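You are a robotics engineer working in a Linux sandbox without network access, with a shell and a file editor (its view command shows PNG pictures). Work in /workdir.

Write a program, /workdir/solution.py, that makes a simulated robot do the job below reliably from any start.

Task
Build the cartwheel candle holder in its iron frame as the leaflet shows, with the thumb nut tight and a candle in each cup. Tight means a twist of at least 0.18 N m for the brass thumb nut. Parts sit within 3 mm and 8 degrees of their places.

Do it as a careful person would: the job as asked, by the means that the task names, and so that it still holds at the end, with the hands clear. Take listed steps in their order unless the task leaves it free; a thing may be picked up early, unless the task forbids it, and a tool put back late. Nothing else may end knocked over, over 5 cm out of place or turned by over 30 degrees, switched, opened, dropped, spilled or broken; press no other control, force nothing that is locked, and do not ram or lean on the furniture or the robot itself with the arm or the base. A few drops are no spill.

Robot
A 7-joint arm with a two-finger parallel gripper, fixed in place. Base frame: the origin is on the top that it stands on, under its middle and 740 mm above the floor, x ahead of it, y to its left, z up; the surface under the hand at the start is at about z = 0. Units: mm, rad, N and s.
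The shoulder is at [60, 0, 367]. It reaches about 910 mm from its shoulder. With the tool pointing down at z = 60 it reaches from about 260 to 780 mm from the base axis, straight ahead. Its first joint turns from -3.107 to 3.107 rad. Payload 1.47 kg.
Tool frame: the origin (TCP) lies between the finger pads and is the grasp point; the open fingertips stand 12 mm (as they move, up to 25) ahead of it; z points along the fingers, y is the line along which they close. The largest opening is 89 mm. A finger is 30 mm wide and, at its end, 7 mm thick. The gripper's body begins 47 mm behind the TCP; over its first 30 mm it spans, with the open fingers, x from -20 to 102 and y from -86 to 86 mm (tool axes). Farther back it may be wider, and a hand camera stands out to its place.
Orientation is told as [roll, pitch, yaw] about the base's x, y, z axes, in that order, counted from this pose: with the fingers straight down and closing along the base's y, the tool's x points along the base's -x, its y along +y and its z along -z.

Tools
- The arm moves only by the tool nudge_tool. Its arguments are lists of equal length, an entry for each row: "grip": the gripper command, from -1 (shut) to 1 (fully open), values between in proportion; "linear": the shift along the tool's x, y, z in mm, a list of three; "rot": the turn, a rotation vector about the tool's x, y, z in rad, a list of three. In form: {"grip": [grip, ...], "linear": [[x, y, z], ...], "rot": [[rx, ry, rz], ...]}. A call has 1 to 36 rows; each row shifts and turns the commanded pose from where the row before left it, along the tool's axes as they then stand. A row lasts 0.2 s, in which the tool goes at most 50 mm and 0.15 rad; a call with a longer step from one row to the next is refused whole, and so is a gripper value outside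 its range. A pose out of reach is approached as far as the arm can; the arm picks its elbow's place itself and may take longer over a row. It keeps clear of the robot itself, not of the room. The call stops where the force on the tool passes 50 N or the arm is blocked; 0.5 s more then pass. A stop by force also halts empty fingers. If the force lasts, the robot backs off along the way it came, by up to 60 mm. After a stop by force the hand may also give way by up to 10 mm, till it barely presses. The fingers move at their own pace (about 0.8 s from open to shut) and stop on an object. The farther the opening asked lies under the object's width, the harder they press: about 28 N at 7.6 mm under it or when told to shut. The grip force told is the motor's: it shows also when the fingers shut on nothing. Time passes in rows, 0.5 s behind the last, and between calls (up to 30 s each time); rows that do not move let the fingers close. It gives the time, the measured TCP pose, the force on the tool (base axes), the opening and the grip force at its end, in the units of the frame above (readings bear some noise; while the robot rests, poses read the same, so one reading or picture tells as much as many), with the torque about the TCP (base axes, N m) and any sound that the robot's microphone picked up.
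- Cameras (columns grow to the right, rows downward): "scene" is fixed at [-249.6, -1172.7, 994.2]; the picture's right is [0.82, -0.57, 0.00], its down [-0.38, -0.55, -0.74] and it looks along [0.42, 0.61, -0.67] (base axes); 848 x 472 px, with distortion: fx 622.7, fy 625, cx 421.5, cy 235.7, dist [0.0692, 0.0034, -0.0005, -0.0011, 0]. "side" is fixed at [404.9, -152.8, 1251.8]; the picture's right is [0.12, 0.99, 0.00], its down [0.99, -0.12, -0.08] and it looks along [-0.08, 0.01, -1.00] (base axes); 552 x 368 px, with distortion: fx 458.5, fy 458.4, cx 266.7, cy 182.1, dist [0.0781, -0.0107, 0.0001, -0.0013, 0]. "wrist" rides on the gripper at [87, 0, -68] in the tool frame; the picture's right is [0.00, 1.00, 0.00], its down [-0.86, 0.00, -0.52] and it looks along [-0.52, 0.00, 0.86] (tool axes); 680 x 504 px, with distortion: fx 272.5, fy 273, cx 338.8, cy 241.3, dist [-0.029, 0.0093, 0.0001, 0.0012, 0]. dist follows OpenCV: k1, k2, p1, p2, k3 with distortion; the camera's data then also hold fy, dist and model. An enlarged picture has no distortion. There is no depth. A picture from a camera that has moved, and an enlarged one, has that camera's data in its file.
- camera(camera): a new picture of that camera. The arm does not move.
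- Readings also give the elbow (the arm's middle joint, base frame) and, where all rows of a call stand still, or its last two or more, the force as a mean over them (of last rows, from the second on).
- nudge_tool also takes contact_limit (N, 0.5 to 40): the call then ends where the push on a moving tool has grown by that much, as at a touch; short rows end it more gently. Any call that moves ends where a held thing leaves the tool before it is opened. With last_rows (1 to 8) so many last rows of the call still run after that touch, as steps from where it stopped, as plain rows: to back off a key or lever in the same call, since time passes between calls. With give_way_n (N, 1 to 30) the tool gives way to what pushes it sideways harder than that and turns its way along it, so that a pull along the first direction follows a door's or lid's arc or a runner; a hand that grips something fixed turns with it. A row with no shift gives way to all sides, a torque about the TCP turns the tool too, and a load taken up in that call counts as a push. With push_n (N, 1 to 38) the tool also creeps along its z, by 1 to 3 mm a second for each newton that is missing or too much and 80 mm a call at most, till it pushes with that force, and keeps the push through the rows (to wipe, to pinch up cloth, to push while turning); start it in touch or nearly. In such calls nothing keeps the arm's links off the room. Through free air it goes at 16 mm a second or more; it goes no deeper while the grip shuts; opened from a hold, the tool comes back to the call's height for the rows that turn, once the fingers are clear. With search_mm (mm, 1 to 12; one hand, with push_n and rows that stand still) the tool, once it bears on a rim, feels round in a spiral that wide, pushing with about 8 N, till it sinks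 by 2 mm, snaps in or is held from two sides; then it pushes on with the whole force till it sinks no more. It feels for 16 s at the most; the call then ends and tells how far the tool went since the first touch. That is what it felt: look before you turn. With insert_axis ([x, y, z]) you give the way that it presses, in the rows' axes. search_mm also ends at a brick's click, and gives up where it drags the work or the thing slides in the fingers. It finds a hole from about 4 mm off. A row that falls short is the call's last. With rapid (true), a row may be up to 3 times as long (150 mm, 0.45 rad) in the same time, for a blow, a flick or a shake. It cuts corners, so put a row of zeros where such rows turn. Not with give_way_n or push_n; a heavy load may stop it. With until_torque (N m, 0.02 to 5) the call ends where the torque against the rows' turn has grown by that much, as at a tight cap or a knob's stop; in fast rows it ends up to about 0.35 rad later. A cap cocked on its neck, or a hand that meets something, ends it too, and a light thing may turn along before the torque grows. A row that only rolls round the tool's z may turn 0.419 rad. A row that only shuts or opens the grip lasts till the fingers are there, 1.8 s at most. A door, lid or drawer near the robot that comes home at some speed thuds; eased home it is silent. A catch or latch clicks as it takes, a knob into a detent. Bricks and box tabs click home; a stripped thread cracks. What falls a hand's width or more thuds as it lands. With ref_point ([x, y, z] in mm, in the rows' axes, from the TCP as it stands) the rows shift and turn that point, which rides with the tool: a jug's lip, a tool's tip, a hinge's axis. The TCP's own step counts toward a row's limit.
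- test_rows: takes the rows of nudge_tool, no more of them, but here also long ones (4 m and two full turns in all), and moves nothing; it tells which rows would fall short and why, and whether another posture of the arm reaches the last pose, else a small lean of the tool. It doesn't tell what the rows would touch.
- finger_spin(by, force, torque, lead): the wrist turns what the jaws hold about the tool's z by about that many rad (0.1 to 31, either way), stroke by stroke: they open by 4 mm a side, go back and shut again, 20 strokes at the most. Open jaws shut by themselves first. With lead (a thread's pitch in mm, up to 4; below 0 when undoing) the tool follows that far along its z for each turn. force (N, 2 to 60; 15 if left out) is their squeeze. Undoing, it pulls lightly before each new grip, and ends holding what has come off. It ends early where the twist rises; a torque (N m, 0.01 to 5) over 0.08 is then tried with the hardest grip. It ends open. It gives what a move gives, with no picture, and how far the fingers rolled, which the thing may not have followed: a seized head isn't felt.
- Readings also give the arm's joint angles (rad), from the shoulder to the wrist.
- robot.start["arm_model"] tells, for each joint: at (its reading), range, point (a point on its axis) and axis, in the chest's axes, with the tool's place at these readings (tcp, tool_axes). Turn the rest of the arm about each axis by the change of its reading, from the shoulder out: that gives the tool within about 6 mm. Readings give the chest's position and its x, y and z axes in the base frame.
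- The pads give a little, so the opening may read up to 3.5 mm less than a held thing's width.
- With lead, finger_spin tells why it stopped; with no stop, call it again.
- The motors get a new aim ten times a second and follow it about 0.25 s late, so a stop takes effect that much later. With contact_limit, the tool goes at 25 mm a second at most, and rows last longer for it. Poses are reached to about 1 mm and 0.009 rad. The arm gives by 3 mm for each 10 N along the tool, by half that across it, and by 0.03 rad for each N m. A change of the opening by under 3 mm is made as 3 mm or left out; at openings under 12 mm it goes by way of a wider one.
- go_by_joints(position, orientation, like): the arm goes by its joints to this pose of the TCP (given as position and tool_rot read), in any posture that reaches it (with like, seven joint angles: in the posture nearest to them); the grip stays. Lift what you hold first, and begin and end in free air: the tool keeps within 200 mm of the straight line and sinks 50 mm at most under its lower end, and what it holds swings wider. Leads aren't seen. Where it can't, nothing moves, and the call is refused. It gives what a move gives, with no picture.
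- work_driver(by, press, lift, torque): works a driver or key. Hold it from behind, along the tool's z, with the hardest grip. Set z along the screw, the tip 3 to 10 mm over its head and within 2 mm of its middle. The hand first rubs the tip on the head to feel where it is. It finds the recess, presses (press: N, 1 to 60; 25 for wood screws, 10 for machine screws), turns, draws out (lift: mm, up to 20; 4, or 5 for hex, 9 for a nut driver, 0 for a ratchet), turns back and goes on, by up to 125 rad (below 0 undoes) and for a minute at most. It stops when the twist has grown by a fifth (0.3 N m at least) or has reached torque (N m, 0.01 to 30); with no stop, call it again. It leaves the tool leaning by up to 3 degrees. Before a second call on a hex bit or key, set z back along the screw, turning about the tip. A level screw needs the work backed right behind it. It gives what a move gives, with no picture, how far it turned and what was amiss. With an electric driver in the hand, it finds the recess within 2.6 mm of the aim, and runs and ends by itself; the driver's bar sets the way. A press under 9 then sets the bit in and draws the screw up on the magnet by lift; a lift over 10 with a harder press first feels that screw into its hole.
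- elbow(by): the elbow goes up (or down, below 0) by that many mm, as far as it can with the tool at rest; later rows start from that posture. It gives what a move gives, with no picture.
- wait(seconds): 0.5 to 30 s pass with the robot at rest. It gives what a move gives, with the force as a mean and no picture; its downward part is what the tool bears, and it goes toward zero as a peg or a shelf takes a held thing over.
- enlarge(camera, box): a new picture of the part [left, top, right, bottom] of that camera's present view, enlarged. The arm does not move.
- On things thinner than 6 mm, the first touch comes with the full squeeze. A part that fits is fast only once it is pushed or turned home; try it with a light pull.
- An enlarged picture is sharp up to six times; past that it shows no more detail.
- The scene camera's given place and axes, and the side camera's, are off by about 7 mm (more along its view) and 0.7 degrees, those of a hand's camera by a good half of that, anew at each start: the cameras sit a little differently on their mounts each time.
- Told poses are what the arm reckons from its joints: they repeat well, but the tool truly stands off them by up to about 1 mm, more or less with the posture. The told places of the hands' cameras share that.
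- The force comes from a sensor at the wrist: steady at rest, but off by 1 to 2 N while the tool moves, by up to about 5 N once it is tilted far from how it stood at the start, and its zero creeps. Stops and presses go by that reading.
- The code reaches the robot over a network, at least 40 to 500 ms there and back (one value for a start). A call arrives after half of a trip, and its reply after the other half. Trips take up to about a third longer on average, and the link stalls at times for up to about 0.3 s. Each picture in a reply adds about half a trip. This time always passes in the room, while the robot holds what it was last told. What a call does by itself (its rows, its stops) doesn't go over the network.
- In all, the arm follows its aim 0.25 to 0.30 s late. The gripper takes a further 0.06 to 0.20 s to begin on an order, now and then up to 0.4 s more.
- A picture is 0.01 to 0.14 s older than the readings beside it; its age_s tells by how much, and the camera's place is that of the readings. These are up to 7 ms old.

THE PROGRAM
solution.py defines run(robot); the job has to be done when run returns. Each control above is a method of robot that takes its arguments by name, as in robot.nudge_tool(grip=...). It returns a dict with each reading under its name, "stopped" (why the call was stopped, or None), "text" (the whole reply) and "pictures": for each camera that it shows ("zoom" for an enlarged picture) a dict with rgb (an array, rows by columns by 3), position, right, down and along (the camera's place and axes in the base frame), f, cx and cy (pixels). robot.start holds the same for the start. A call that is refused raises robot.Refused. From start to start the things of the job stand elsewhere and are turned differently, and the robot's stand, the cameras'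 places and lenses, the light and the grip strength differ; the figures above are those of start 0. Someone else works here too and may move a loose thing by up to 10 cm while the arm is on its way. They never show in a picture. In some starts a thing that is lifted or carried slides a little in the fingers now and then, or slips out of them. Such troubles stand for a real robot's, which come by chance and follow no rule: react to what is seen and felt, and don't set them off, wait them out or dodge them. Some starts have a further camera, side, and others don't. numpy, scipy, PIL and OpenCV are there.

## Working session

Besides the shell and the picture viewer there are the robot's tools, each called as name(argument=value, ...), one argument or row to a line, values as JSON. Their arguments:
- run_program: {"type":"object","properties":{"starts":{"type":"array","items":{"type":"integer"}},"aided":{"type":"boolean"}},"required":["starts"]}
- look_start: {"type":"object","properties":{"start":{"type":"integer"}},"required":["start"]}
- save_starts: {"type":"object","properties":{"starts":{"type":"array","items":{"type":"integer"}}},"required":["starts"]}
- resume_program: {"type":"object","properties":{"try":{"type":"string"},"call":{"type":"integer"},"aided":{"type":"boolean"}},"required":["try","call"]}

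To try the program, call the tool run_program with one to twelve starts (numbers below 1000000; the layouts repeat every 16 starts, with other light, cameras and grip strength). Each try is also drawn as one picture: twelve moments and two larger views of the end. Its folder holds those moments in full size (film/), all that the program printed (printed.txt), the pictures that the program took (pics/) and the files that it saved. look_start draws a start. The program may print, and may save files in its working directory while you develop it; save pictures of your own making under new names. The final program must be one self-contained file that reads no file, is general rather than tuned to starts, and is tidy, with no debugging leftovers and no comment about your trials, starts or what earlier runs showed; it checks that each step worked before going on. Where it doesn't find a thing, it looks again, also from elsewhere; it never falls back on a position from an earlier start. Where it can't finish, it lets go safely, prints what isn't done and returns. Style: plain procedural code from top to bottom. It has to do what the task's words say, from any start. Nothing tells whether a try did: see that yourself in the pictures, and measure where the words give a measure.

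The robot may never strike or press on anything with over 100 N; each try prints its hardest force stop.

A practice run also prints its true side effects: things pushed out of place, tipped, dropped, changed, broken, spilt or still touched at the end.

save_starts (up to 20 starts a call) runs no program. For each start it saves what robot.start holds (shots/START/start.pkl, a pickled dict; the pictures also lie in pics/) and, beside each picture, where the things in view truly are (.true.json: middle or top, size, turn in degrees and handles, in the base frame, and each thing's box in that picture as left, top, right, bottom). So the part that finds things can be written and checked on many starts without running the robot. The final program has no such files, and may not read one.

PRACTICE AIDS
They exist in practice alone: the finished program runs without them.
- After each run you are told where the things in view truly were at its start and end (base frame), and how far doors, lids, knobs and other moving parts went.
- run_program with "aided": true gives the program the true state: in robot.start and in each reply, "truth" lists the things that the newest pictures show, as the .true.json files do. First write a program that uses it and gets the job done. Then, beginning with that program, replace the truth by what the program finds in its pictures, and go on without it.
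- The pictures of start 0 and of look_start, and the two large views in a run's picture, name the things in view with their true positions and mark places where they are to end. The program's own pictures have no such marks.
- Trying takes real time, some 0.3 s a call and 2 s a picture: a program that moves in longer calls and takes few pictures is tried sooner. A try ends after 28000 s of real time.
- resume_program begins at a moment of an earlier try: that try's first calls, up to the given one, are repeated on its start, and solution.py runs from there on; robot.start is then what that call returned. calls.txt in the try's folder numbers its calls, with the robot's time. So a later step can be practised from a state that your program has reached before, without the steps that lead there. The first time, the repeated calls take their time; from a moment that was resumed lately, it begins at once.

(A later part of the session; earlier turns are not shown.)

```bash
cd /workdir && wc -l dev/src/*.py && cat dev/src/f_work.py
```

```text
   78 dev/src/a_head.py
  192 dev/src/b0_shapes.py
   25 dev/src/b1_hand.py
  107 dev/src/b_arm.py
  205 dev/src/c_cam.py
  170 dev/src/d_find.py
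  250 dev/src/e_plan.py
  378 dev/src/f_work.py
 1405 total
# ---------------------------------------------------------------- looking round

def look_from_above(point, reach, yaws, slant=0.0):
    """A picture of the point and all around it, from the first of these sides that the hand can get to."""
    for yaw in yaws:
        try:
            travel(pose_to_see(point, reach, yaw, slant))
        except Trouble:
            continue
        return [photograph(point, 0.55 * reach)]
    return []


def azimuth_of(point):
    return np.arctan2(point[1] - S.shoulder[1], point[0] - S.shoulder[0])


def survey(offset=0.0):
    """Pictures of the whole table, taken from well above everything."""
    views = []
    for azimuth in np.radians(np.arange(-85, 126, 30)) + offset:
        views += look_from_above(apply(flat(*S.shoulder[:2], 0, azimuth), 490 * X), 590, [azimuth + PI / 2, azimuth + 1])
    return views


def look_at_frame():
    middle = things_of("frame")[0].pose[:3, 3] + 20 * Z
    sides = azimuth_of(middle) + np.array([2.2, 0.8, -0.8, -2.2])
    return [view for yaw in sides for view in look_from_above(middle, 340, [yaw, yaw + 0.3, yaw - 0.3], 0.2)]


def learn_table():
    """Finds everything on the table. The frame, seen from several sides, tells how the camera sits on the hand."""
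    move(shift(z=max(0, 450 - S.aim[2, 3])) @ S.aim)
    straighten(0)
    for offset in (0, 0.25, -0.2):
        views = survey(offset)
        read_white(views)
        find("frame", views, S.shoulder, 880)
        if things_of("frame"):
            break
    else:
        raise Trouble("the iron frame is not to be seen")
    frame, leaflet = things_of("frame")[0], find_leaflet(views)
    S.things.append(leaflet)
    close = look_at_frame()
    fit(frame, close, [6, 6, 0, 0, 0, 0.03], mount_spread=[3, 3, 6, 0.007, 0.007, 0.007])
    fit(frame, close, [2, 2, 0, 0, 0, 0.01], mount_spread=[2, 2, 4, 0.005, 0.005, 0.005])
    fit(frame, close + views, [1, 1, 0, 0, 0, 0.005], mount_spread=[2, 2, 2, 0.005, 0.005, 0.005])
    fit(leaflet, views, [6, 6, 0, 0, 0, 0.02])
    for name in S.kinds:
        find(name, views, S.shoulder, 880)
    cells = grid(S.shoulder, 640, 10)
    table = plan_view(views, [likeness("table", view.tones).astype(np.float32) for view in views], cells, 0)
    S.bare = cells[cv2.blur(table, (15, 15)) > 0.9]
    debug_things(views)  #dbg


def loose(name):
    return [thing for thing in things_of(name) if thing.seat is None and thing is not S.load]


def lose(thing):
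    forget(thing)
    S.last_seen[thing.kind] = centre_of(thing)


def review(views):
    """Brings the loose things in these views up to date. What has left its place is looked for nearby."""
    for name in list(S.kinds)[1:]:
        for thing in loose(name):
            points = apply(thing.pose, thing.shape.cloud[::1 + len(thing.shape.cloud) // 60])
            others = [other for other in S.things if other is not thing and other.kind != "block"]
            if max(in_sight(view, points, others).mean() for view in views) > 0.8 and refit(thing, views, 2.5) < 0.45:
                debug_say("gone", thing.kind, centre_of(thing), thing.score)  #dbg
                lose(thing)
        if name in S.last_seen:
            find(name, views, S.last_seen[name], 180)


def search(name):
    """Looks for missing things of a kind: where one was seen last, then all over the table."""
    if name in S.last_seen:
        spot = S.last_seen[name] * [1, 1, 0]
        sides = azimuth_of(spot) + np.array([[1.2, 2, 0.4], [-1.2, -2, -0.4]])
        views = [view for yaws in sides for view in look_from_above(spot, 480, yaws, 0.1)]
        if views:
            review(views)
            find(name, views, spot, 330)
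    if len(things_of(name)) < S.kinds[name].count:
        views = survey(S.dice.uniform(-0.25, 0.25))
        review(views)
        for other in S.kinds:
            find(other, views, S.shoulder, 880)


# ---------------------------------------------------------------- picking up

def outline_of(thing):
    return apply(thing.pose, thing.shape.cloud[::20])


def hover_over(part, height, loyalty):
    """Brings the open hand over the part and returns the grip that it is set for."""
    grip = choose_grip(part, loyalty)
    if grip is None:
        raise Trouble(f"the hand cannot get at the {part.kind}")
    debug_say("grip", part.kind, centre_of(part), "cost", grip.cost, "play", grip.play, to_polar(grip.tool)[3:])  #dbg
    S.opening = min(88.8, PARTS[part.kind].width + grip.play)
    travel(shift(z=height) @ grip.tool)
    return grip


def pick(part):
    """Looks at the part twice on the way down, grips it and lifts it clear."""
    sizes = PARTS[part.kind]
    hover_over(part, 105, 0)
    views = [photograph(centre_of(part), 170)]
    debug_fit("far0", part, views)  #dbg
    review(views)
    if not any(part is thing for thing in S.things):
        raise Trouble(f"the {part.kind} is no longer where it was")
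    debug_fit("far", part, views)  #dbg
    grip, planned = hover_over(part, 45, 1.0), part.pose
    views.append(photograph(outline_of(part), 12))
    if refit(part, views[1:], 2) < 0.45:
        lose(part)
        raise Trouble(f"the {part.kind} is no longer where it was")
    if part.kind == "cup":
        forget(part)
        rival = settle("cup", part.pose, views)
        refit(part, views, 1)
        debug_say("rival", rival.score, rival.share, rival.pose[:3, 2], "is", part.score, part.share, part.pose[:3, 2])  #dbg
        if rival.pose[:3, 2] @ part.pose[:3, 2] < 0.95 and rival.score * rival.share > part.score * part.share:
            S.things.append(rival)
            raise Trouble("the cup lies otherwise than it seemed")
        S.things.append(part)
        refit(part, views[1:], 1)
    debug_fit("near", part, views[1:])  #dbg
    tool = part.pose @ inverse(planned) @ grip.tool
    move(shift(z=40) @ tool)
    if move(tool, 5, contact_limit=7) and S.tool[2, 3] > tool[2, 3] + 2:
        raise Trouble(f"the hand met something on its way down to the {part.kind}")
    held = inverse(S.tool) @ tool @ grip.held
    held[1, 3] = grip.held[1, 3]
    set_opening(max(0, sizes.width - 10))
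    debug_say("gap", S.gap, "off", (S.tool - tool)[:3, 3])  #dbg
    if not -4.5 < S.gap - sizes.width < 3:
        raise Trouble(f"the fingers did not close well on the {part.kind}")
    S.load, S.held, S.lay = part, held, S.tool @ held
    if move(shift(z=max(20, S.lay[2, 3] + 15) if part.kind != "candle" else 30) @ S.aim, 8):
        raise Trouble(f"the {part.kind} did not come up with the hand")


def holding():
    return S.load is not None and S.gap > PARTS[S.load.kind].width - 6.5


def look_at_load(views):
    """Finds how the part sits between the fingers."""
    part = S.load
    part.pose = views[0].tool @ S.held
    pinch = views[0].tool @ shift(z=fingertip(S.gap) - 10)
    fit(part, views, [1.5, 0.4, 1.5, 0.006, 0.04, 0.006], about=pinch, others=[])
    share = fit(part, views, [0.6, 0.3, 0.6, 0.006, 0.015, 0.006], about=pinch, others=[])
    debug_held(views, pinch, share)  #dbg
    S.held = inverse(views[0].tool) @ part.pose
    return share


# ---------------------------------------------------------------- putting in

def locate_frame(views):
    """Finds the frame anew; what is seated in it goes along."""
    frame = things_of("frame")[0]
    before, seated = frame.pose, [thing for thing in S.things if thing.seat]
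    riders = [thing for thing in seated if thing.kind in ("rim", "hub")]
    carried = [(thing, inverse(before) @ thing.pose) for thing in seated]
    frame.pose = flat(*before[:2, 3], 0, heading(before))
    for thing, offset in carried:
        thing.pose = frame.pose @ offset
    share = fit(frame, views, [1.5, 1.5, 1, 0.002, 0.002, 0.006], riders=riders)
    for thing, offset in carried:
        thing.pose = frame.pose @ offset
    debug_say("frame", share, (frame.pose - before)[:3, 3], 1000 * rotvec(frame.pose @ inverse(before)))  #dbg
    return share


def nearest_turn(pose, period, part_pose):
    """The pose, turned about its own axis by as many periods as bring it nearest to the part's pose."""
    angle = heading(inverse(pose) @ part_pose)
    return pose @ turn((angle - (wrap(angle, period) if period else 0)) * Z)


def aim_at(seat):
    """Looks at the held part and its seat, and returns the tool pose that has it seated."""
    part = S.load
    part.pose = S.tool @ S.held
    goal = Record(shape=part.shape, pose=seat_pose(seat))
    views = [photograph(centre_of(part), 400)]
    if part.kind != "rim":
        views.append(photograph(np.vstack([outline_of(part), outline_of(goal)]), 10))
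    look_at_load(views[::-1])
    locate_frame(views)
    support = seat.support.part
    if support.seat:
        before = support.pose  #dbg
        fit(support, views, [0.5, 0.5, 0.3, 0.003, 0.003, 0.004 * bool(S.kinds[support.kind].period)])
        debug_say("support", (support.pose - before)[:3, 3], 1000 * rotvec(support.pose @ inverse(before)))  #dbg
    debug_fit("hover", part, views)  #dbg
    return nearest_turn(seat_pose(seat), S.kinds[part.kind].period, part.pose) @ inverse(S.held)


def push_home(goal):
    """Lowers the held part into its seat. Where it catches, it is tried a little aside and at last felt in."""
    for aside in [(0, 0), *arc(1.0, n=4)]:
        aim = goal @ S.held @ shift(*aside) @ inverse(S.held)
        if any(aside):
            move(shift(z=S.tool[2, 3] + 4 - aim[2, 3]) @ aim)
        move(shift(z=-2) @ aim, 2, contact_limit=4)
        debug_say("down", aside, (S.tool - goal)[:3, 3], S.force)  #dbg
        if S.tool[2, 3] < goal[2, 3] + 3 or not holding():
            break
    else:
        move(shift(z=S.tool[2, 3] + 1 - goal[2, 3]) @ goal)
        follow([S.aim] * 3, push_n=8, search_mm=3, insert_axis=(-S.tool[2, :3]).tolist())
        S.aim = S.tool
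        debug_say("felt", (S.tool - goal)[:3, 3], S.force)  #dbg
    if S.tool[2, 3] > goal[2, 3] + 5 or not holding():
        return False
    move(shift(z=-5) @ S.aim, 1.5, contact_limit=8)
    debug_offset(goal)  #dbg
    seated = goal @ S.held
    S.load.pose = S.tool @ S.held
    look_at_load([photograph(outline_of(S.load), 10)])
    debug_say("rest", (S.load.pose - seated)[:3, 3], 1000 * rotvec(S.load.pose @ inverse(seated)))  #dbg
    return (centre_of(S.load) - apply(seated, S.load.shape.middle))[2] < 3.5


def screw_down(goal):
    """Sets the nut on the stud and turns it till it is tight."""
    debug_state("screw")  #dbg
    move(shift(z=6) @ goal, 1.5, contact_limit=3)
    debug_say("nut down", (S.tool - goal)[:3, 3], S.force, S.held)  #dbg
    for _ in range(4):
        reply = note(S.robot.finger_spin(by=31, force=20, torque=0.3, lead=1.25))
        S.aim = S.tool
        debug_say("spin", (S.tool - goal)[:3, 3], reply["stopped"], reply["text"].split("\n")[4:6], reply["text"].split("\n")[12:])  #dbg
        if reply["stopped"]:
            break
    return True


def let_go(play, height):
    """Opens the fingers and draws the hand up."""
    part, S.load = S.load, None
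    set_opening(min(88.8, PARTS[part.kind].width + play))
    move(shift(z=15) @ S.aim, 8)
    move(shift(z=height - 15) @ S.aim, 25)


def is_seated(part, seat, views):
    """Fits the part to the views and tells whether it is in the seat."""
    period = S.kinds[part.kind].period
    spread = [1.5, 1.5, 1.5, 0.03, 0.03, 0.02 * bool(period)]
    share = fit(part, views, spread)
    goal = nearest_turn(seat_pose(seat), period, part.pose)
    off, tilt = centre_of(part) - apply(goal, part.shape.middle), norm(rotvec(inverse(goal) @ part.pose))
    debug_say("seated?", share, presence(part, views), centre_of(part) - apply(goal, part.shape.middle), tilt)  #dbg
    debug_fit("seated", part, views)  #dbg
    return share > 0.25 and norm(off[:2]) < 2.8 and abs(off[2]) < 4 and tilt < 0.1


def put_in(choice):
    """Carries the held part to the chosen seat, puts it in, lets go and checks it."""
    part, seat = S.load, choice.seat
    lift = shift(z=PARTS[part.kind].depth + HOVER)
    travel(lift @ seat_pose(seat) @ choice.spin @ inverse(S.held))
    for _ in range(4):
        if not holding():
            raise Trouble(f"the {part.kind} slipped out of the fingers")
        goal = aim_at(seat)
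        astray = norm((lift @ goal - S.aim)[:3, 3]) + 100 * norm(rotvec(inverse(goal) @ S.aim))
        move(lift @ goal)
        debug_say("astray", astray, "left", (S.tool - lift @ goal)[:3, 3], 1000 * rotvec(S.tool @ inverse(goal)))  #dbg
        if astray > 8:
            continue
        if screw_down(goal) if part.kind == "nut" else push_home(goal):
            break
        move(lift @ goal, 8)
    else:
        raise Trouble(f"the {part.kind} does not go into its seat")
    part.pose = nearest_turn(seat_pose(seat), S.kinds[part.kind].period, S.tool @ S.held)
    let_go(9, 65)
    views = [photograph(outline_of(part), 40)]
    locate_frame(views)
    if not is_seated(part, seat, views):
        raise Trouble(f"the {part.kind} does not sit right")
    part.seat, seat.part = seat, part
    goal = nearest_turn(seat_pose(seat), S.kinds[part.kind].period, part.pose)
    part.pose = halfway(goal, part.pose)


def put_aside():
    """Puts the held part down on the table, where it can be gripped better."""
    part = S.load
    map_obstacles(part)
    spot = choose_spot(part, S.held, S.lay)
    if spot is None:
        raise Trouble(f"there is no room to put the {part.kind} down")
    travel(shift(z=25) @ spot.pose @ inverse(S.held))
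    move(shift(z=-30) @ S.aim, 2, contact_limit=3)
    part.pose = spot.pose
    let_go(18, 65)


# ---------------------------------------------------------------- the job

def next_step(name):
    """Brings one part of this kind a step nearer to its seat."""
    if abs(S.joints[2]) > 1.25 or S.failures % 4 == 3:
        azimuth = np.clip(azimuth_of(S.aim[:3, 3]), -1, 1)
        travel(high_pose(azimuth))
        straighten(azimuth)
    fresh = S.load is None
    if fresh:
        if len(things_of(name)) < S.kinds[name].count:
            search(name)
        parts = sorted(loose(name), key=lambda part: -norm(centre_of(part)[:2] - S.shoulder[:2]))
        if not parts:
            raise Trouble(f"a {name} is not to be seen")
        pick(parts[S.failures // 2 % len(parts)])
    map_obstacles(S.load)
    choice = choose_seat(S.load, S.held) if fresh or S.failures % 2 == 0 else None
    if choice:
        put_in(choice)
    else:
        put_aside()


def recover():
    """Gets the hand clear after a step that did not work."""
    if S.load is not None and not holding():
        S.last_seen[S.load.kind] = S.tool[:3, 3]
        forget(S.load)
        S.load = None
    if S.load is None and S.gap > S.opening + 2:
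        set_opening(min(88.8, S.gap + 10))
    move(shift(z=np.clip(110 - S.aim[2, 3], 0, 50)) @ S.aim, 10)


def build():
    """Fills the seats in the leaflet's order. The more often a step fails, the more freely it chooses its ways."""
    for _ in range(90):
        empty = [seat for seat in S.seats if seat.part is None]
        if not empty or S.failures > 11:
            break
        debug_state(empty[0].kind)  #dbg
        S.whim = 0.4 * max(0, S.failures - 1)
        try:
            next_step(empty[0].kind)
        except (Trouble, S.robot.Refused) as trouble:
            print(f"Trying again, because {trouble}.")
            recover()
        S.failures = S.failures + 1 if all(seat.part is None for seat in empty) else 0


def run(robot):
    S.robot, S.dice, S.load, S.last_seen, S.whim, S.failures = robot, np.random.default_rng(0), None, {}, 0, 0
    note(robot.start)
    S.aim, S.opening = S.tool, 88.8
    read_arm_model()
    read_camera_model()
    read_kit()
    learn_table()
    make_seats()
    build()
    print("Not seated:", [seat.kind for seat in S.seats if seat.part is None])
```

```bash
cd /workdir && cat dev/src/a_head.py dev/src/b0_shapes.py dev/src/b1_hand.py dev/src/b_arm.py
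```

```text
import heapq
from functools import lru_cache
from itertools import product
from types import SimpleNamespace as Record

import cv2
import numpy as np
from scipy.spatial import cKDTree, distance
from scipy.spatial.transform import Rotation

PI = np.pi
X, Y, Z = np.eye(3)
DOWN = np.diag([-1.0, 1.0, -1.0, 1.0])      # fingers straight down, closing along the base's y

S = Record()                                # everything known about the robot and the table


class Trouble(Exception):
    """A step did not work."""


# ---------------------------------------------------------------- poses (4 x 4 matrices, mm)

def shift(x=0.0, y=0.0, z=0.0):
    T = np.eye(4)
    T[:3, 3] = x, y, z
    return T


def turn(vector):
    T = np.eye(4)
    T[:3, :3] = cv2.Rodrigues(np.array(vector, float))[0]
    return T


def flat(x, y, z, yaw):
    return shift(x, y, z) @ turn(yaw * Z)


def inverse(T):
    return np.linalg.inv(T)


def apply(T, points):
    return points @ T[:3, :3].T + T[:3, 3]


def rotvec(T):
    return Rotation.from_matrix(T[:3, :3]).as_rotvec()


def norm(v):
    return np.linalg.norm(v, axis=-1)


def unit(v):
    return v / np.maximum(norm(v), 1e-9)[..., None]


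def wrap(angle, period=2 * PI):
    return (angle + period / 2) % period - period / 2


def heading(T):
    return np.arctan2(T[1, 0], T[0, 0])


def halfway(A, B):
    return shift(*(B - A)[:3, 3] / 2) @ A @ turn(rotvec(inverse(A) @ B) / 2)


def between(A, B, step, angle):
    """Poses on the straight way from A to B, without A."""
    way, spin = B[:3, 3] - A[:3, 3], rotvec(inverse(A) @ B)
    n = int(max(1, np.ceil(norm(way) / step), np.ceil(norm(spin) / angle)))
    return [shift(*way * k / n) @ A @ turn(spin * k / n) for k in range(1, n + 1)]


# ---------------------------------------------------------------- solids

def arc(radius, first=0.0, last=None, n=32):
    """Points on an arc (degrees), or on a whole circle."""
    angles = np.linspace(first, first + 360 if last is None else last, n, endpoint=last is not None)
    return radius * np.c_[np.cos(np.radians(angles)), np.sin(np.radians(angles))]


def level(outline, z):
    return np.c_[np.array(outline, float), np.full(len(outline), z)]


def loft(*rings):
    """The faces of the solid through these anticlockwise rings."""
    faces = [] if np.allclose(rings[0], rings[-1]) else [rings[0][::-1], rings[-1]]
    for a, b in zip(rings, rings[1:]):
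        faces += list(np.stack([a, np.roll(a, -1, 0), np.roll(b, -1, 0), b], 1))
    return faces


def prism(outline, bottom, top):
    return loft(level(outline, bottom), level(outline, top))


def box(x0, x1, y0, y1, z0, z1):
    return prism([(x0, y0), (x1, y0), (x1, y1), (x0, y1)], z0, z1)


def lathe(profile, n=32):
    return loft(*[level(arc(radius, n=n), z) for radius, z in profile])


def moved(T, faces):
    return [apply(T, face) for face in faces]


def solid(material, faces, marks=(), spacing=2.5):
    """A shape with its faces, points along its edges and a cloud of points on it. Marks are loops seen on a face."""
    normals = unit(np.array([np.cross(face, np.roll(face, -1, 0)).sum(0) for face in faces]))
    sides = {}
    for face, normal in zip(faces, normals):
        for a, b in zip(face, np.roll(face, -1, 0)):
            sides.setdefault(frozenset([tuple(a.round(3)), tuple(b.round(3))]), []).append((a, b, normal))
    edges = [(*s[0], s[1][2], s[0][2] @ s[1][2] < 0.85) for s in sides.values() if len(s) == 2]
    for mark in marks:
        normal = unit(np.cross(mark, np.roll(mark, -1, 0)).sum(0))
        edges += [(a, b, normal, normal, True) for a, b in zip(mark, np.roll(mark, -1, 0))]
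    a, b, left, right, sharp = map(np.array, zip(*edges))
    counts = np.ceil(norm(b - a) / spacing).astype(int)
    edge = np.repeat(np.arange(len(a)), counts)
    points = a[edge] + (b - a)[edge] * np.concatenate([(np.arange(n) + 0.5) / n for n in counts])[:, None]
    cloud = [points, *faces]
    for p, q, r, s in (face for face in faces if len(face) == 4):
        u, v = np.meshgrid(*[np.linspace(0, 1, 2 + int(norm(side) / spacing / 2)) for side in (q - p, s - p)])
        cloud.append(p + np.c_[u.ravel(), v.ravel(), (u * v).ravel()] @ [q - p, s - p, p - q + r - s])
    cloud = np.vstack(cloud)
    cloud = cloud[np.unique((cloud / spacing).round(), axis=0, return_index=True)[1]]
    middle = (cloud.min(0) + cloud.max(0)) / 2
    return Record(material=material, normals=normals, starts=np.cumsum([0] + [len(face) for face in faces[:-1]]),
                  tails=np.vstack(faces), heads=np.vstack([np.roll(face, -1, 0) for face in faces]),
                  points=points, along=unit(b - a)[edge], left=left[edge], right=right[edge], sharp=sharp[edge],
                  weight=(norm(b - a) / counts / spacing)[edge], cloud=cloud, middle=middle,
                  radius=norm(cloud - middle).max())


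def behind(shape, pose, eye, points):
    """Which of the points the shape hides from the eye."""
    eye, rays = apply(inverse(pose), eye), (points - eye) @ pose[:3, :3]
    nearest = np.clip(rays @ (shape.middle - eye) / norm(rays) ** 2, 0, 1)
    hidden = norm(eye + rays * nearest[:, None] - shape.middle) < shape.radius
    if hidden.any():
        rays, tails, heads = rays[hidden], shape.tails - eye, shape.heads - eye
        across = np.cross(rays, [0.31, 0.83, 0.46])
        above = across @ heads.T > 0
        crossing = ((across @ tails.T > 0) != above) & ((rays @ np.cross(tails, heads).T > 0) == above)
        slope = rays @ shape.normals.T
        depth = (tails[shape.starts] * shape.normals).sum(1) / np.minimum(slope, -1e-9)
        hidden[hidden] = (np.logical_xor.reduceat(crossing, shape.starts, 1) & (slope < 0) & (depth > 0)
                          & (depth < 1 - 0.6 / norm(rays)[:, None])).any(1)
    return hidden


# ---------------------------------------------------------------- the kit

SHEET = turn(PI / 6 * Y) @ turn(-PI / 2 * Z) @ turn(PI / 2 * X)       # the leaflet's page leans back by 30 degrees


def frame_shape():
    faces = lathe([(120, 10), (144.5, 10), (144.5, 25), (141.6, 25), (141.5, 13), (120, 13), (120, 10)], 72)
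    faces += prism(arc(27), 10, 13)
    faces += loft(*[level(arc(radius, 30, n=6), z) for radius, z in ((9.24, 13), (9.24, 29.5), (4.9, 37))])
    faces += lathe([(4, 37), (4, 62.3), (3.2, 63.5)], 16)
    roof = [(-4.1, 13), (4.1, 13), (4.1, 29.5), (1.1, 35.3), (-1.1, 35.3), (-4.1, 29.5)]
    divider = moved(turn(PI / 2 * Z) @ turn(PI / 2 * X), prism(roof, 114, 141.5))
    for angle in (60, 180, 300):
        faces += moved(turn(np.radians(angle) * Z), box(25, 120, -9, 9, 10, 12.9) + divider)
    return solid("iron", faces, spacing=4)


def rim_shape():
    """Its origin is the wheel's middle, level with its underside."""
    def ends(radius):
        return 60 - np.degrees(np.arcsin(4.35 / radius))
    outer, side = arc(140, -ends(140), ends(140), 25), np.degrees(np.arcsin(6.35 / 112))
    inner = [arc(112, ends(112), 30 + side, 6), arc(112, 30 - side, side - 30, 12), arc(112, -30 - side, -ends(112), 6)]
    notch = [apply(turn(angle * Z), level([(126, 6.35), (126, -6.35)], 0))[:, :2] for angle in (PI / 6, -PI / 6)]
    faces = prism(np.vstack([outer, *inner]), 0, 13)
    faces += prism(np.vstack([outer, inner[0], notch[0], inner[1], notch[1], inner[2]]), 13, 26)
    return solid("wood", faces, [level(arc(4.4, n=16) + (126, 0), 26)])


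def hub_shape():
    side = np.degrees(np.arcsin(6.35 / 28))
    lobes = [arc(28, angle + side, angle + 60 - side, 5) for angle in range(0, 360, 60)]
    slots = [apply(turn(k * PI / 3 * Z), level([(15, -6.35), (15, 6.35)], 0))[:, :2] for k in range(6)]
    faces = prism(np.vstack(lobes), 0, 13) + prism(np.vstack([np.vstack(pair) for pair in zip(slots, lobes)]), 13, 26)
    return solid("wood", faces, [level(arc(9.6, n=6), 26)])


def spoke_shape():
    """It lies along x, with its origin in its middle."""
    def section(half, chamfer, z):
        h, c = half, half - chamfer
        return level([(h, -c), (h, c), (c, h), (-c, h), (-h, c), (-h, -c), (-c, -h), (c, -h)], z)
    half = [(7.5, 3, 41), (6, 1.2, 41), (6, 1.2, 53.8), (4.8, 0.5, 55)]
    rings = [section(h, c, -z) for h, c, z in half[::-1]] + [section(h, c, z) for h, c, z in half]
    return solid("wood", moved(turn(PI / 2 * Y), loft(*rings)))


def washer_shape():
    return solid("iron", lathe([(28, 0), (28, 3), (11, 3), (11, 13), (4.5, 13), (4.5, 0.5)], 48))


def nut_shape():
    return solid("brass", lathe([(9, 0), (9, 6), (14, 6), (14, 16), (10.7, 20.1), (5.5, 21.6), (0.5, 22)], 40))


def cup_shape():
    return solid("brass", lathe([(3, 0), (4, 1), (4, 12), (18, 12), (23.9, 15.3), (24.1, 16), (12.9, 13.5), (12.9, 34.3),
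                                 (14.7, 36), (12.3, 36), (11.45, 32.5), (11.45, 16)], 40))


def candle_shape():
    return solid("wax", lathe([(10.9, 0), (10.9, 85), (9.05, 94), (1.2, 102), (0.7, 102.1), (0.7, 106.6)]))


def block_shape():
    """Its two rows of holes run along y."""
    return solid("pine", box(-62.5, 62.5, -110, 110, 0, 20), spacing=4)


def leaflet_shape():
    """It faces -x, with its origin under the middle of its lower edge."""
    panels = [(x, x + 100.5, y, y + 87.5) for x in (-201, -100.5, 0, 100.5) for y in (99, 186.5)]
    marks = [box(*panel, -1, 0)[1] for panel in panels + [(-201, 0, 11, 99), (0, 201, 11, 99)]]
    faces = moved(SHEET, box(-210, 210, 3, 305, -3, 0)) + box(6, 160, -210, 210, 0, 3)
    for y in (-125, 129):
        faces += moved(shift(y=y) @ turn(PI / 2 * X), prism([(8, 3.1), (158, 3.1), (150, 250)], 0, 4))
    return solid("table", faces, moved(SHEET, marks), spacing=5)


def stand_shape():
    """The robot's own foot, plate, first link and mast."""
    faces = lathe([(125, 0), (125, 70)], 24) + box(-138, 138, -130, 217, 70, 100)
    faces += moved(shift(60), lathe([(63, 100), (55, 330)], 16)) + moved(shift(-100, 168), lathe([(32, 100), (32, 900)], 12))
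    return solid("iron", faces, spacing=5)


def read_kit():
    """Each kind of thing: how many there are, the turn after which it looks the same, and the ways it may rest."""
    def kind(shape, count, period, *rests):
        poses = [shift(*-apply(turn(tilt * Y), shape.middle)[:2], z) @ turn(tilt * Y) for tilt, z in rests or [(0, 0)]]
        return Record(shape=shape, count=count, period=np.radians(period), rests=poses)
    S.kinds = dict(frame=kind(frame_shape(), 1, 120), block=kind(block_shape(), 1, 180), rim=kind(rim_shape(), 3, 360),
                   hub=kind(hub_shape(), 1, 60), spoke=kind(spoke_shape(), 6, 180, (0, 7.5)),
                   candle=kind(candle_shape(), 3, 0, (0, 0), (PI / 2, 11)), nut=kind(nut_shape(), 1, 0),
                   cup=kind(cup_shape(), 3, 0, (0, 0), (0.68, 1.9)), washer=kind(washer_shape(), 1, 0))
    S.things = [Record(kind="stand", shape=stand_shape(), pose=np.eye(4), seat=None)]


def make_thing(kind, pose):
    return Record(kind=kind, shape=S.kinds[kind].shape, pose=pose, seat=None, score=0.0, share=0.0)


def forget(thing):
    S.things = [other for other in S.things if other is not thing]


def things_of(kind):
    return [thing for thing in S.things if thing.kind == kind]


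# ---------------------------------------------------------------- the hand

def fingertip(gap):
    """How far the fingertips stand ahead of the TCP."""
    return float(np.interp(gap, [0, 13, 27, 40, 54, 71, 89], [24.6, 25.1, 25.2, 24.2, 22.2, 18.5, 12.3]))


def hand_boxes(gap):
    """Boxes (x0, x1, y0, y1, z0, z1) in the tool frame that hold the hand; the first four are the fingers."""
    tip, pad = fingertip(gap), gap / 2
    link, link_z = (np.interp(gap, [0, 27, 40, 62, 89], v) for v in ([52, 65, 70, 78, 86], [-38, -44, -48, -55, -68]))
    side = [(-15.5, 15.5, pad, pad + 7.5, tip - 9, tip), (-15.5, 15.5, pad, pad + 14.5, tip - 42, tip - 9),
            (-16, 16, min(pad, 10), pad + 18, -60, tip - 42), (-9, 9, 10, (pad + 18 + link) / 2 + 4, -80, (tip - 42 + link_z) / 2),
            (-9, 9, 0, link + 2, -105, link_z)]
    both = [(x0, x1, *sorted((s * y0, s * y1)), z0, z1) for x0, x1, y0, y1, z0, z1 in side for s in (1, -1)]
    return np.array(both + [(-26, 31, -52, 52, -100, -47), (-39, 39, -56, 56, -185, -100), (-45, 45, -45, 45, -300, -185),
                            (-58, -26, -19, 19, -122, -79), (72, 111, -24, 24, -104, -63), (31, 90, -12, 12, -130, -88)])


@lru_cache(None)
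def hand_shape(gap):
    """What of the hand can hide things from its camera."""
    return solid("iron", [face for b in hand_boxes(gap)[:11] for face in box(*(b + [-2, 2, -1, 1, -2, 2]))], spacing=50)


# ---------------------------------------------------------------- the arm's kinematics

def read_arm_model():
    model, chest = S.robot.start["arm_model"], np.array(S.robot.start["chest position"])
    tool = shift(*(chest + model["tcp"]))
    tool[:3, :3] = Rotation.from_matrix(np.array(model["tool_axes"]).T).as_matrix()
    S.arm = Record(at=np.array(model["at"]), points=chest + model["point"], tool=tool,
                   axes=unit(np.array(model["axis"])), limits=np.array(model["range"]) + [0.1, -0.1])
    S.arm.limits[3, 0] = 0.68               # the elbow is never quite straight
    S.shoulder = S.arm.points[0]


def forward(q):
    """The tool's pose at the joint angles q, and each joint's place and axis."""
    T, points, axes = np.eye(4), [], []
    for point, axis, angle in zip(S.arm.points, S.arm.axes, q - S.arm.at):
        points.append(apply(T, point))
        axes.append(T[:3, :3] @ axis)
        step = turn(axis * angle)
        step[:3, 3] = point - step[:3, :3] @ point
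        T = T @ step
    return T @ S.arm.tool, np.array(points), np.array(axes)


def posture(T, q=None, swing=0.0):
    """Joint angles for the tool pose T, near q or else with the elbow up and swung aside; None if out of reach."""
    low, high = S.arm.limits.T
    wrist = apply(T, -247 * Z) - S.shoulder
    if norm(wrist) > 722:
        return None
    if q is None:
        q = np.array([np.arctan2(wrist[1], wrist[0]) - 0.7 * swing, 0.1, swing, 1.7, 0, 1.3, 0])
        q[6] = heading(inverse(forward(q)[0]) @ T)
    q = np.clip(q, low, high)
    for _ in range(40):
        now, points, axes = forward(q)
        error = np.r_[(T - now)[:3, 3] / 300, rotvec(T @ inverse(now))]
        if norm(error) < 2e-4:
            return q
        J = np.c_[np.cross(axes, now[:3, 3] - points) / 300, axes].T
        ease = np.array([1, 1, 0.05, 1, 1, 1, 1])
        for _ in range(2):
            step = ease * (J.T @ np.linalg.solve(J * ease @ J.T + 1e-4 * np.eye(6), error))
            ease = ease * ((q + step > low) & (q + step < high) | (q > low) & (q < high))
        q = np.clip(q + step * min(1, 0.4 / np.abs(step).max(initial=1e-9)), low, high)
    return None


# ---------------------------------------------------------------- the robot's controls

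def note(reply):
    """Keeps the readings of a reply."""
    S.tool = shift(*reply["position"])
    S.tool[:3, :3] = Rotation.from_euler("xyz", reply["tool_rot"]).as_matrix() @ DOWN[:3, :3]
    S.joints = np.array(reply["joint angles"])
    S.gap, S.force = reply["finger_gap"], np.array(reply["ft_force"])
    debug_reply(reply)  #dbg
    return reply


def rows_for(poses):
    steps = [inverse(A) @ B for A, B in zip([S.aim] + poses, poses)]
    return dict(grip=[float(np.clip(S.opening / 44.4 - 1, -1, 1))] * len(steps),
                linear=[step[:3, 3].tolist() for step in steps],
                rot=[rotvec(step).tolist() for step in steps])


def arrived(goal, slack):
    return norm((S.tool - goal)[:3, 3]) < slack and norm(rotvec(inverse(goal) @ S.tool)) < slack / 100


def follow(poses, **options):
    """Moves the tool through the poses, a row each. Returns why it stopped short, or None.

    The rows are relative, so the pose that the arm is thought to aim at is drawn towards the readings."""
    for first in range(0, len(poses), 36):
        some = poses[first:first + 36]
        stopped = note(S.robot.nudge_tool(**rows_for(some), **options))["stopped"]
        S.aim = S.tool if stopped else some[-1]
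        if stopped:
            return stopped
    if arrived(S.aim, 3):
        S.aim = halfway(S.aim, S.tool)
    return None


def move(T, step=40.0, **options):
    return follow(between(S.aim, T, step, 0.14), **options)


def set_opening(opening):
    S.opening = opening
    follow([S.aim])


def straighten(azimuth):
    """Takes the arm, which is high above the table, by its joints to its usual posture with the elbow up."""
    T = high_pose(azimuth)
    angles = Rotation.from_matrix((T @ DOWN)[:3, :3]).as_euler("xyz")
    try:
        reply = S.robot.go_by_joints(position=T[:3, 3].tolist(), orientation=angles.tolist(), like=posture(T).tolist())
    except S.robot.Refused:
        return
    S.aim = S.tool if note(reply)["stopped"] else T
    follow([S.aim])
```

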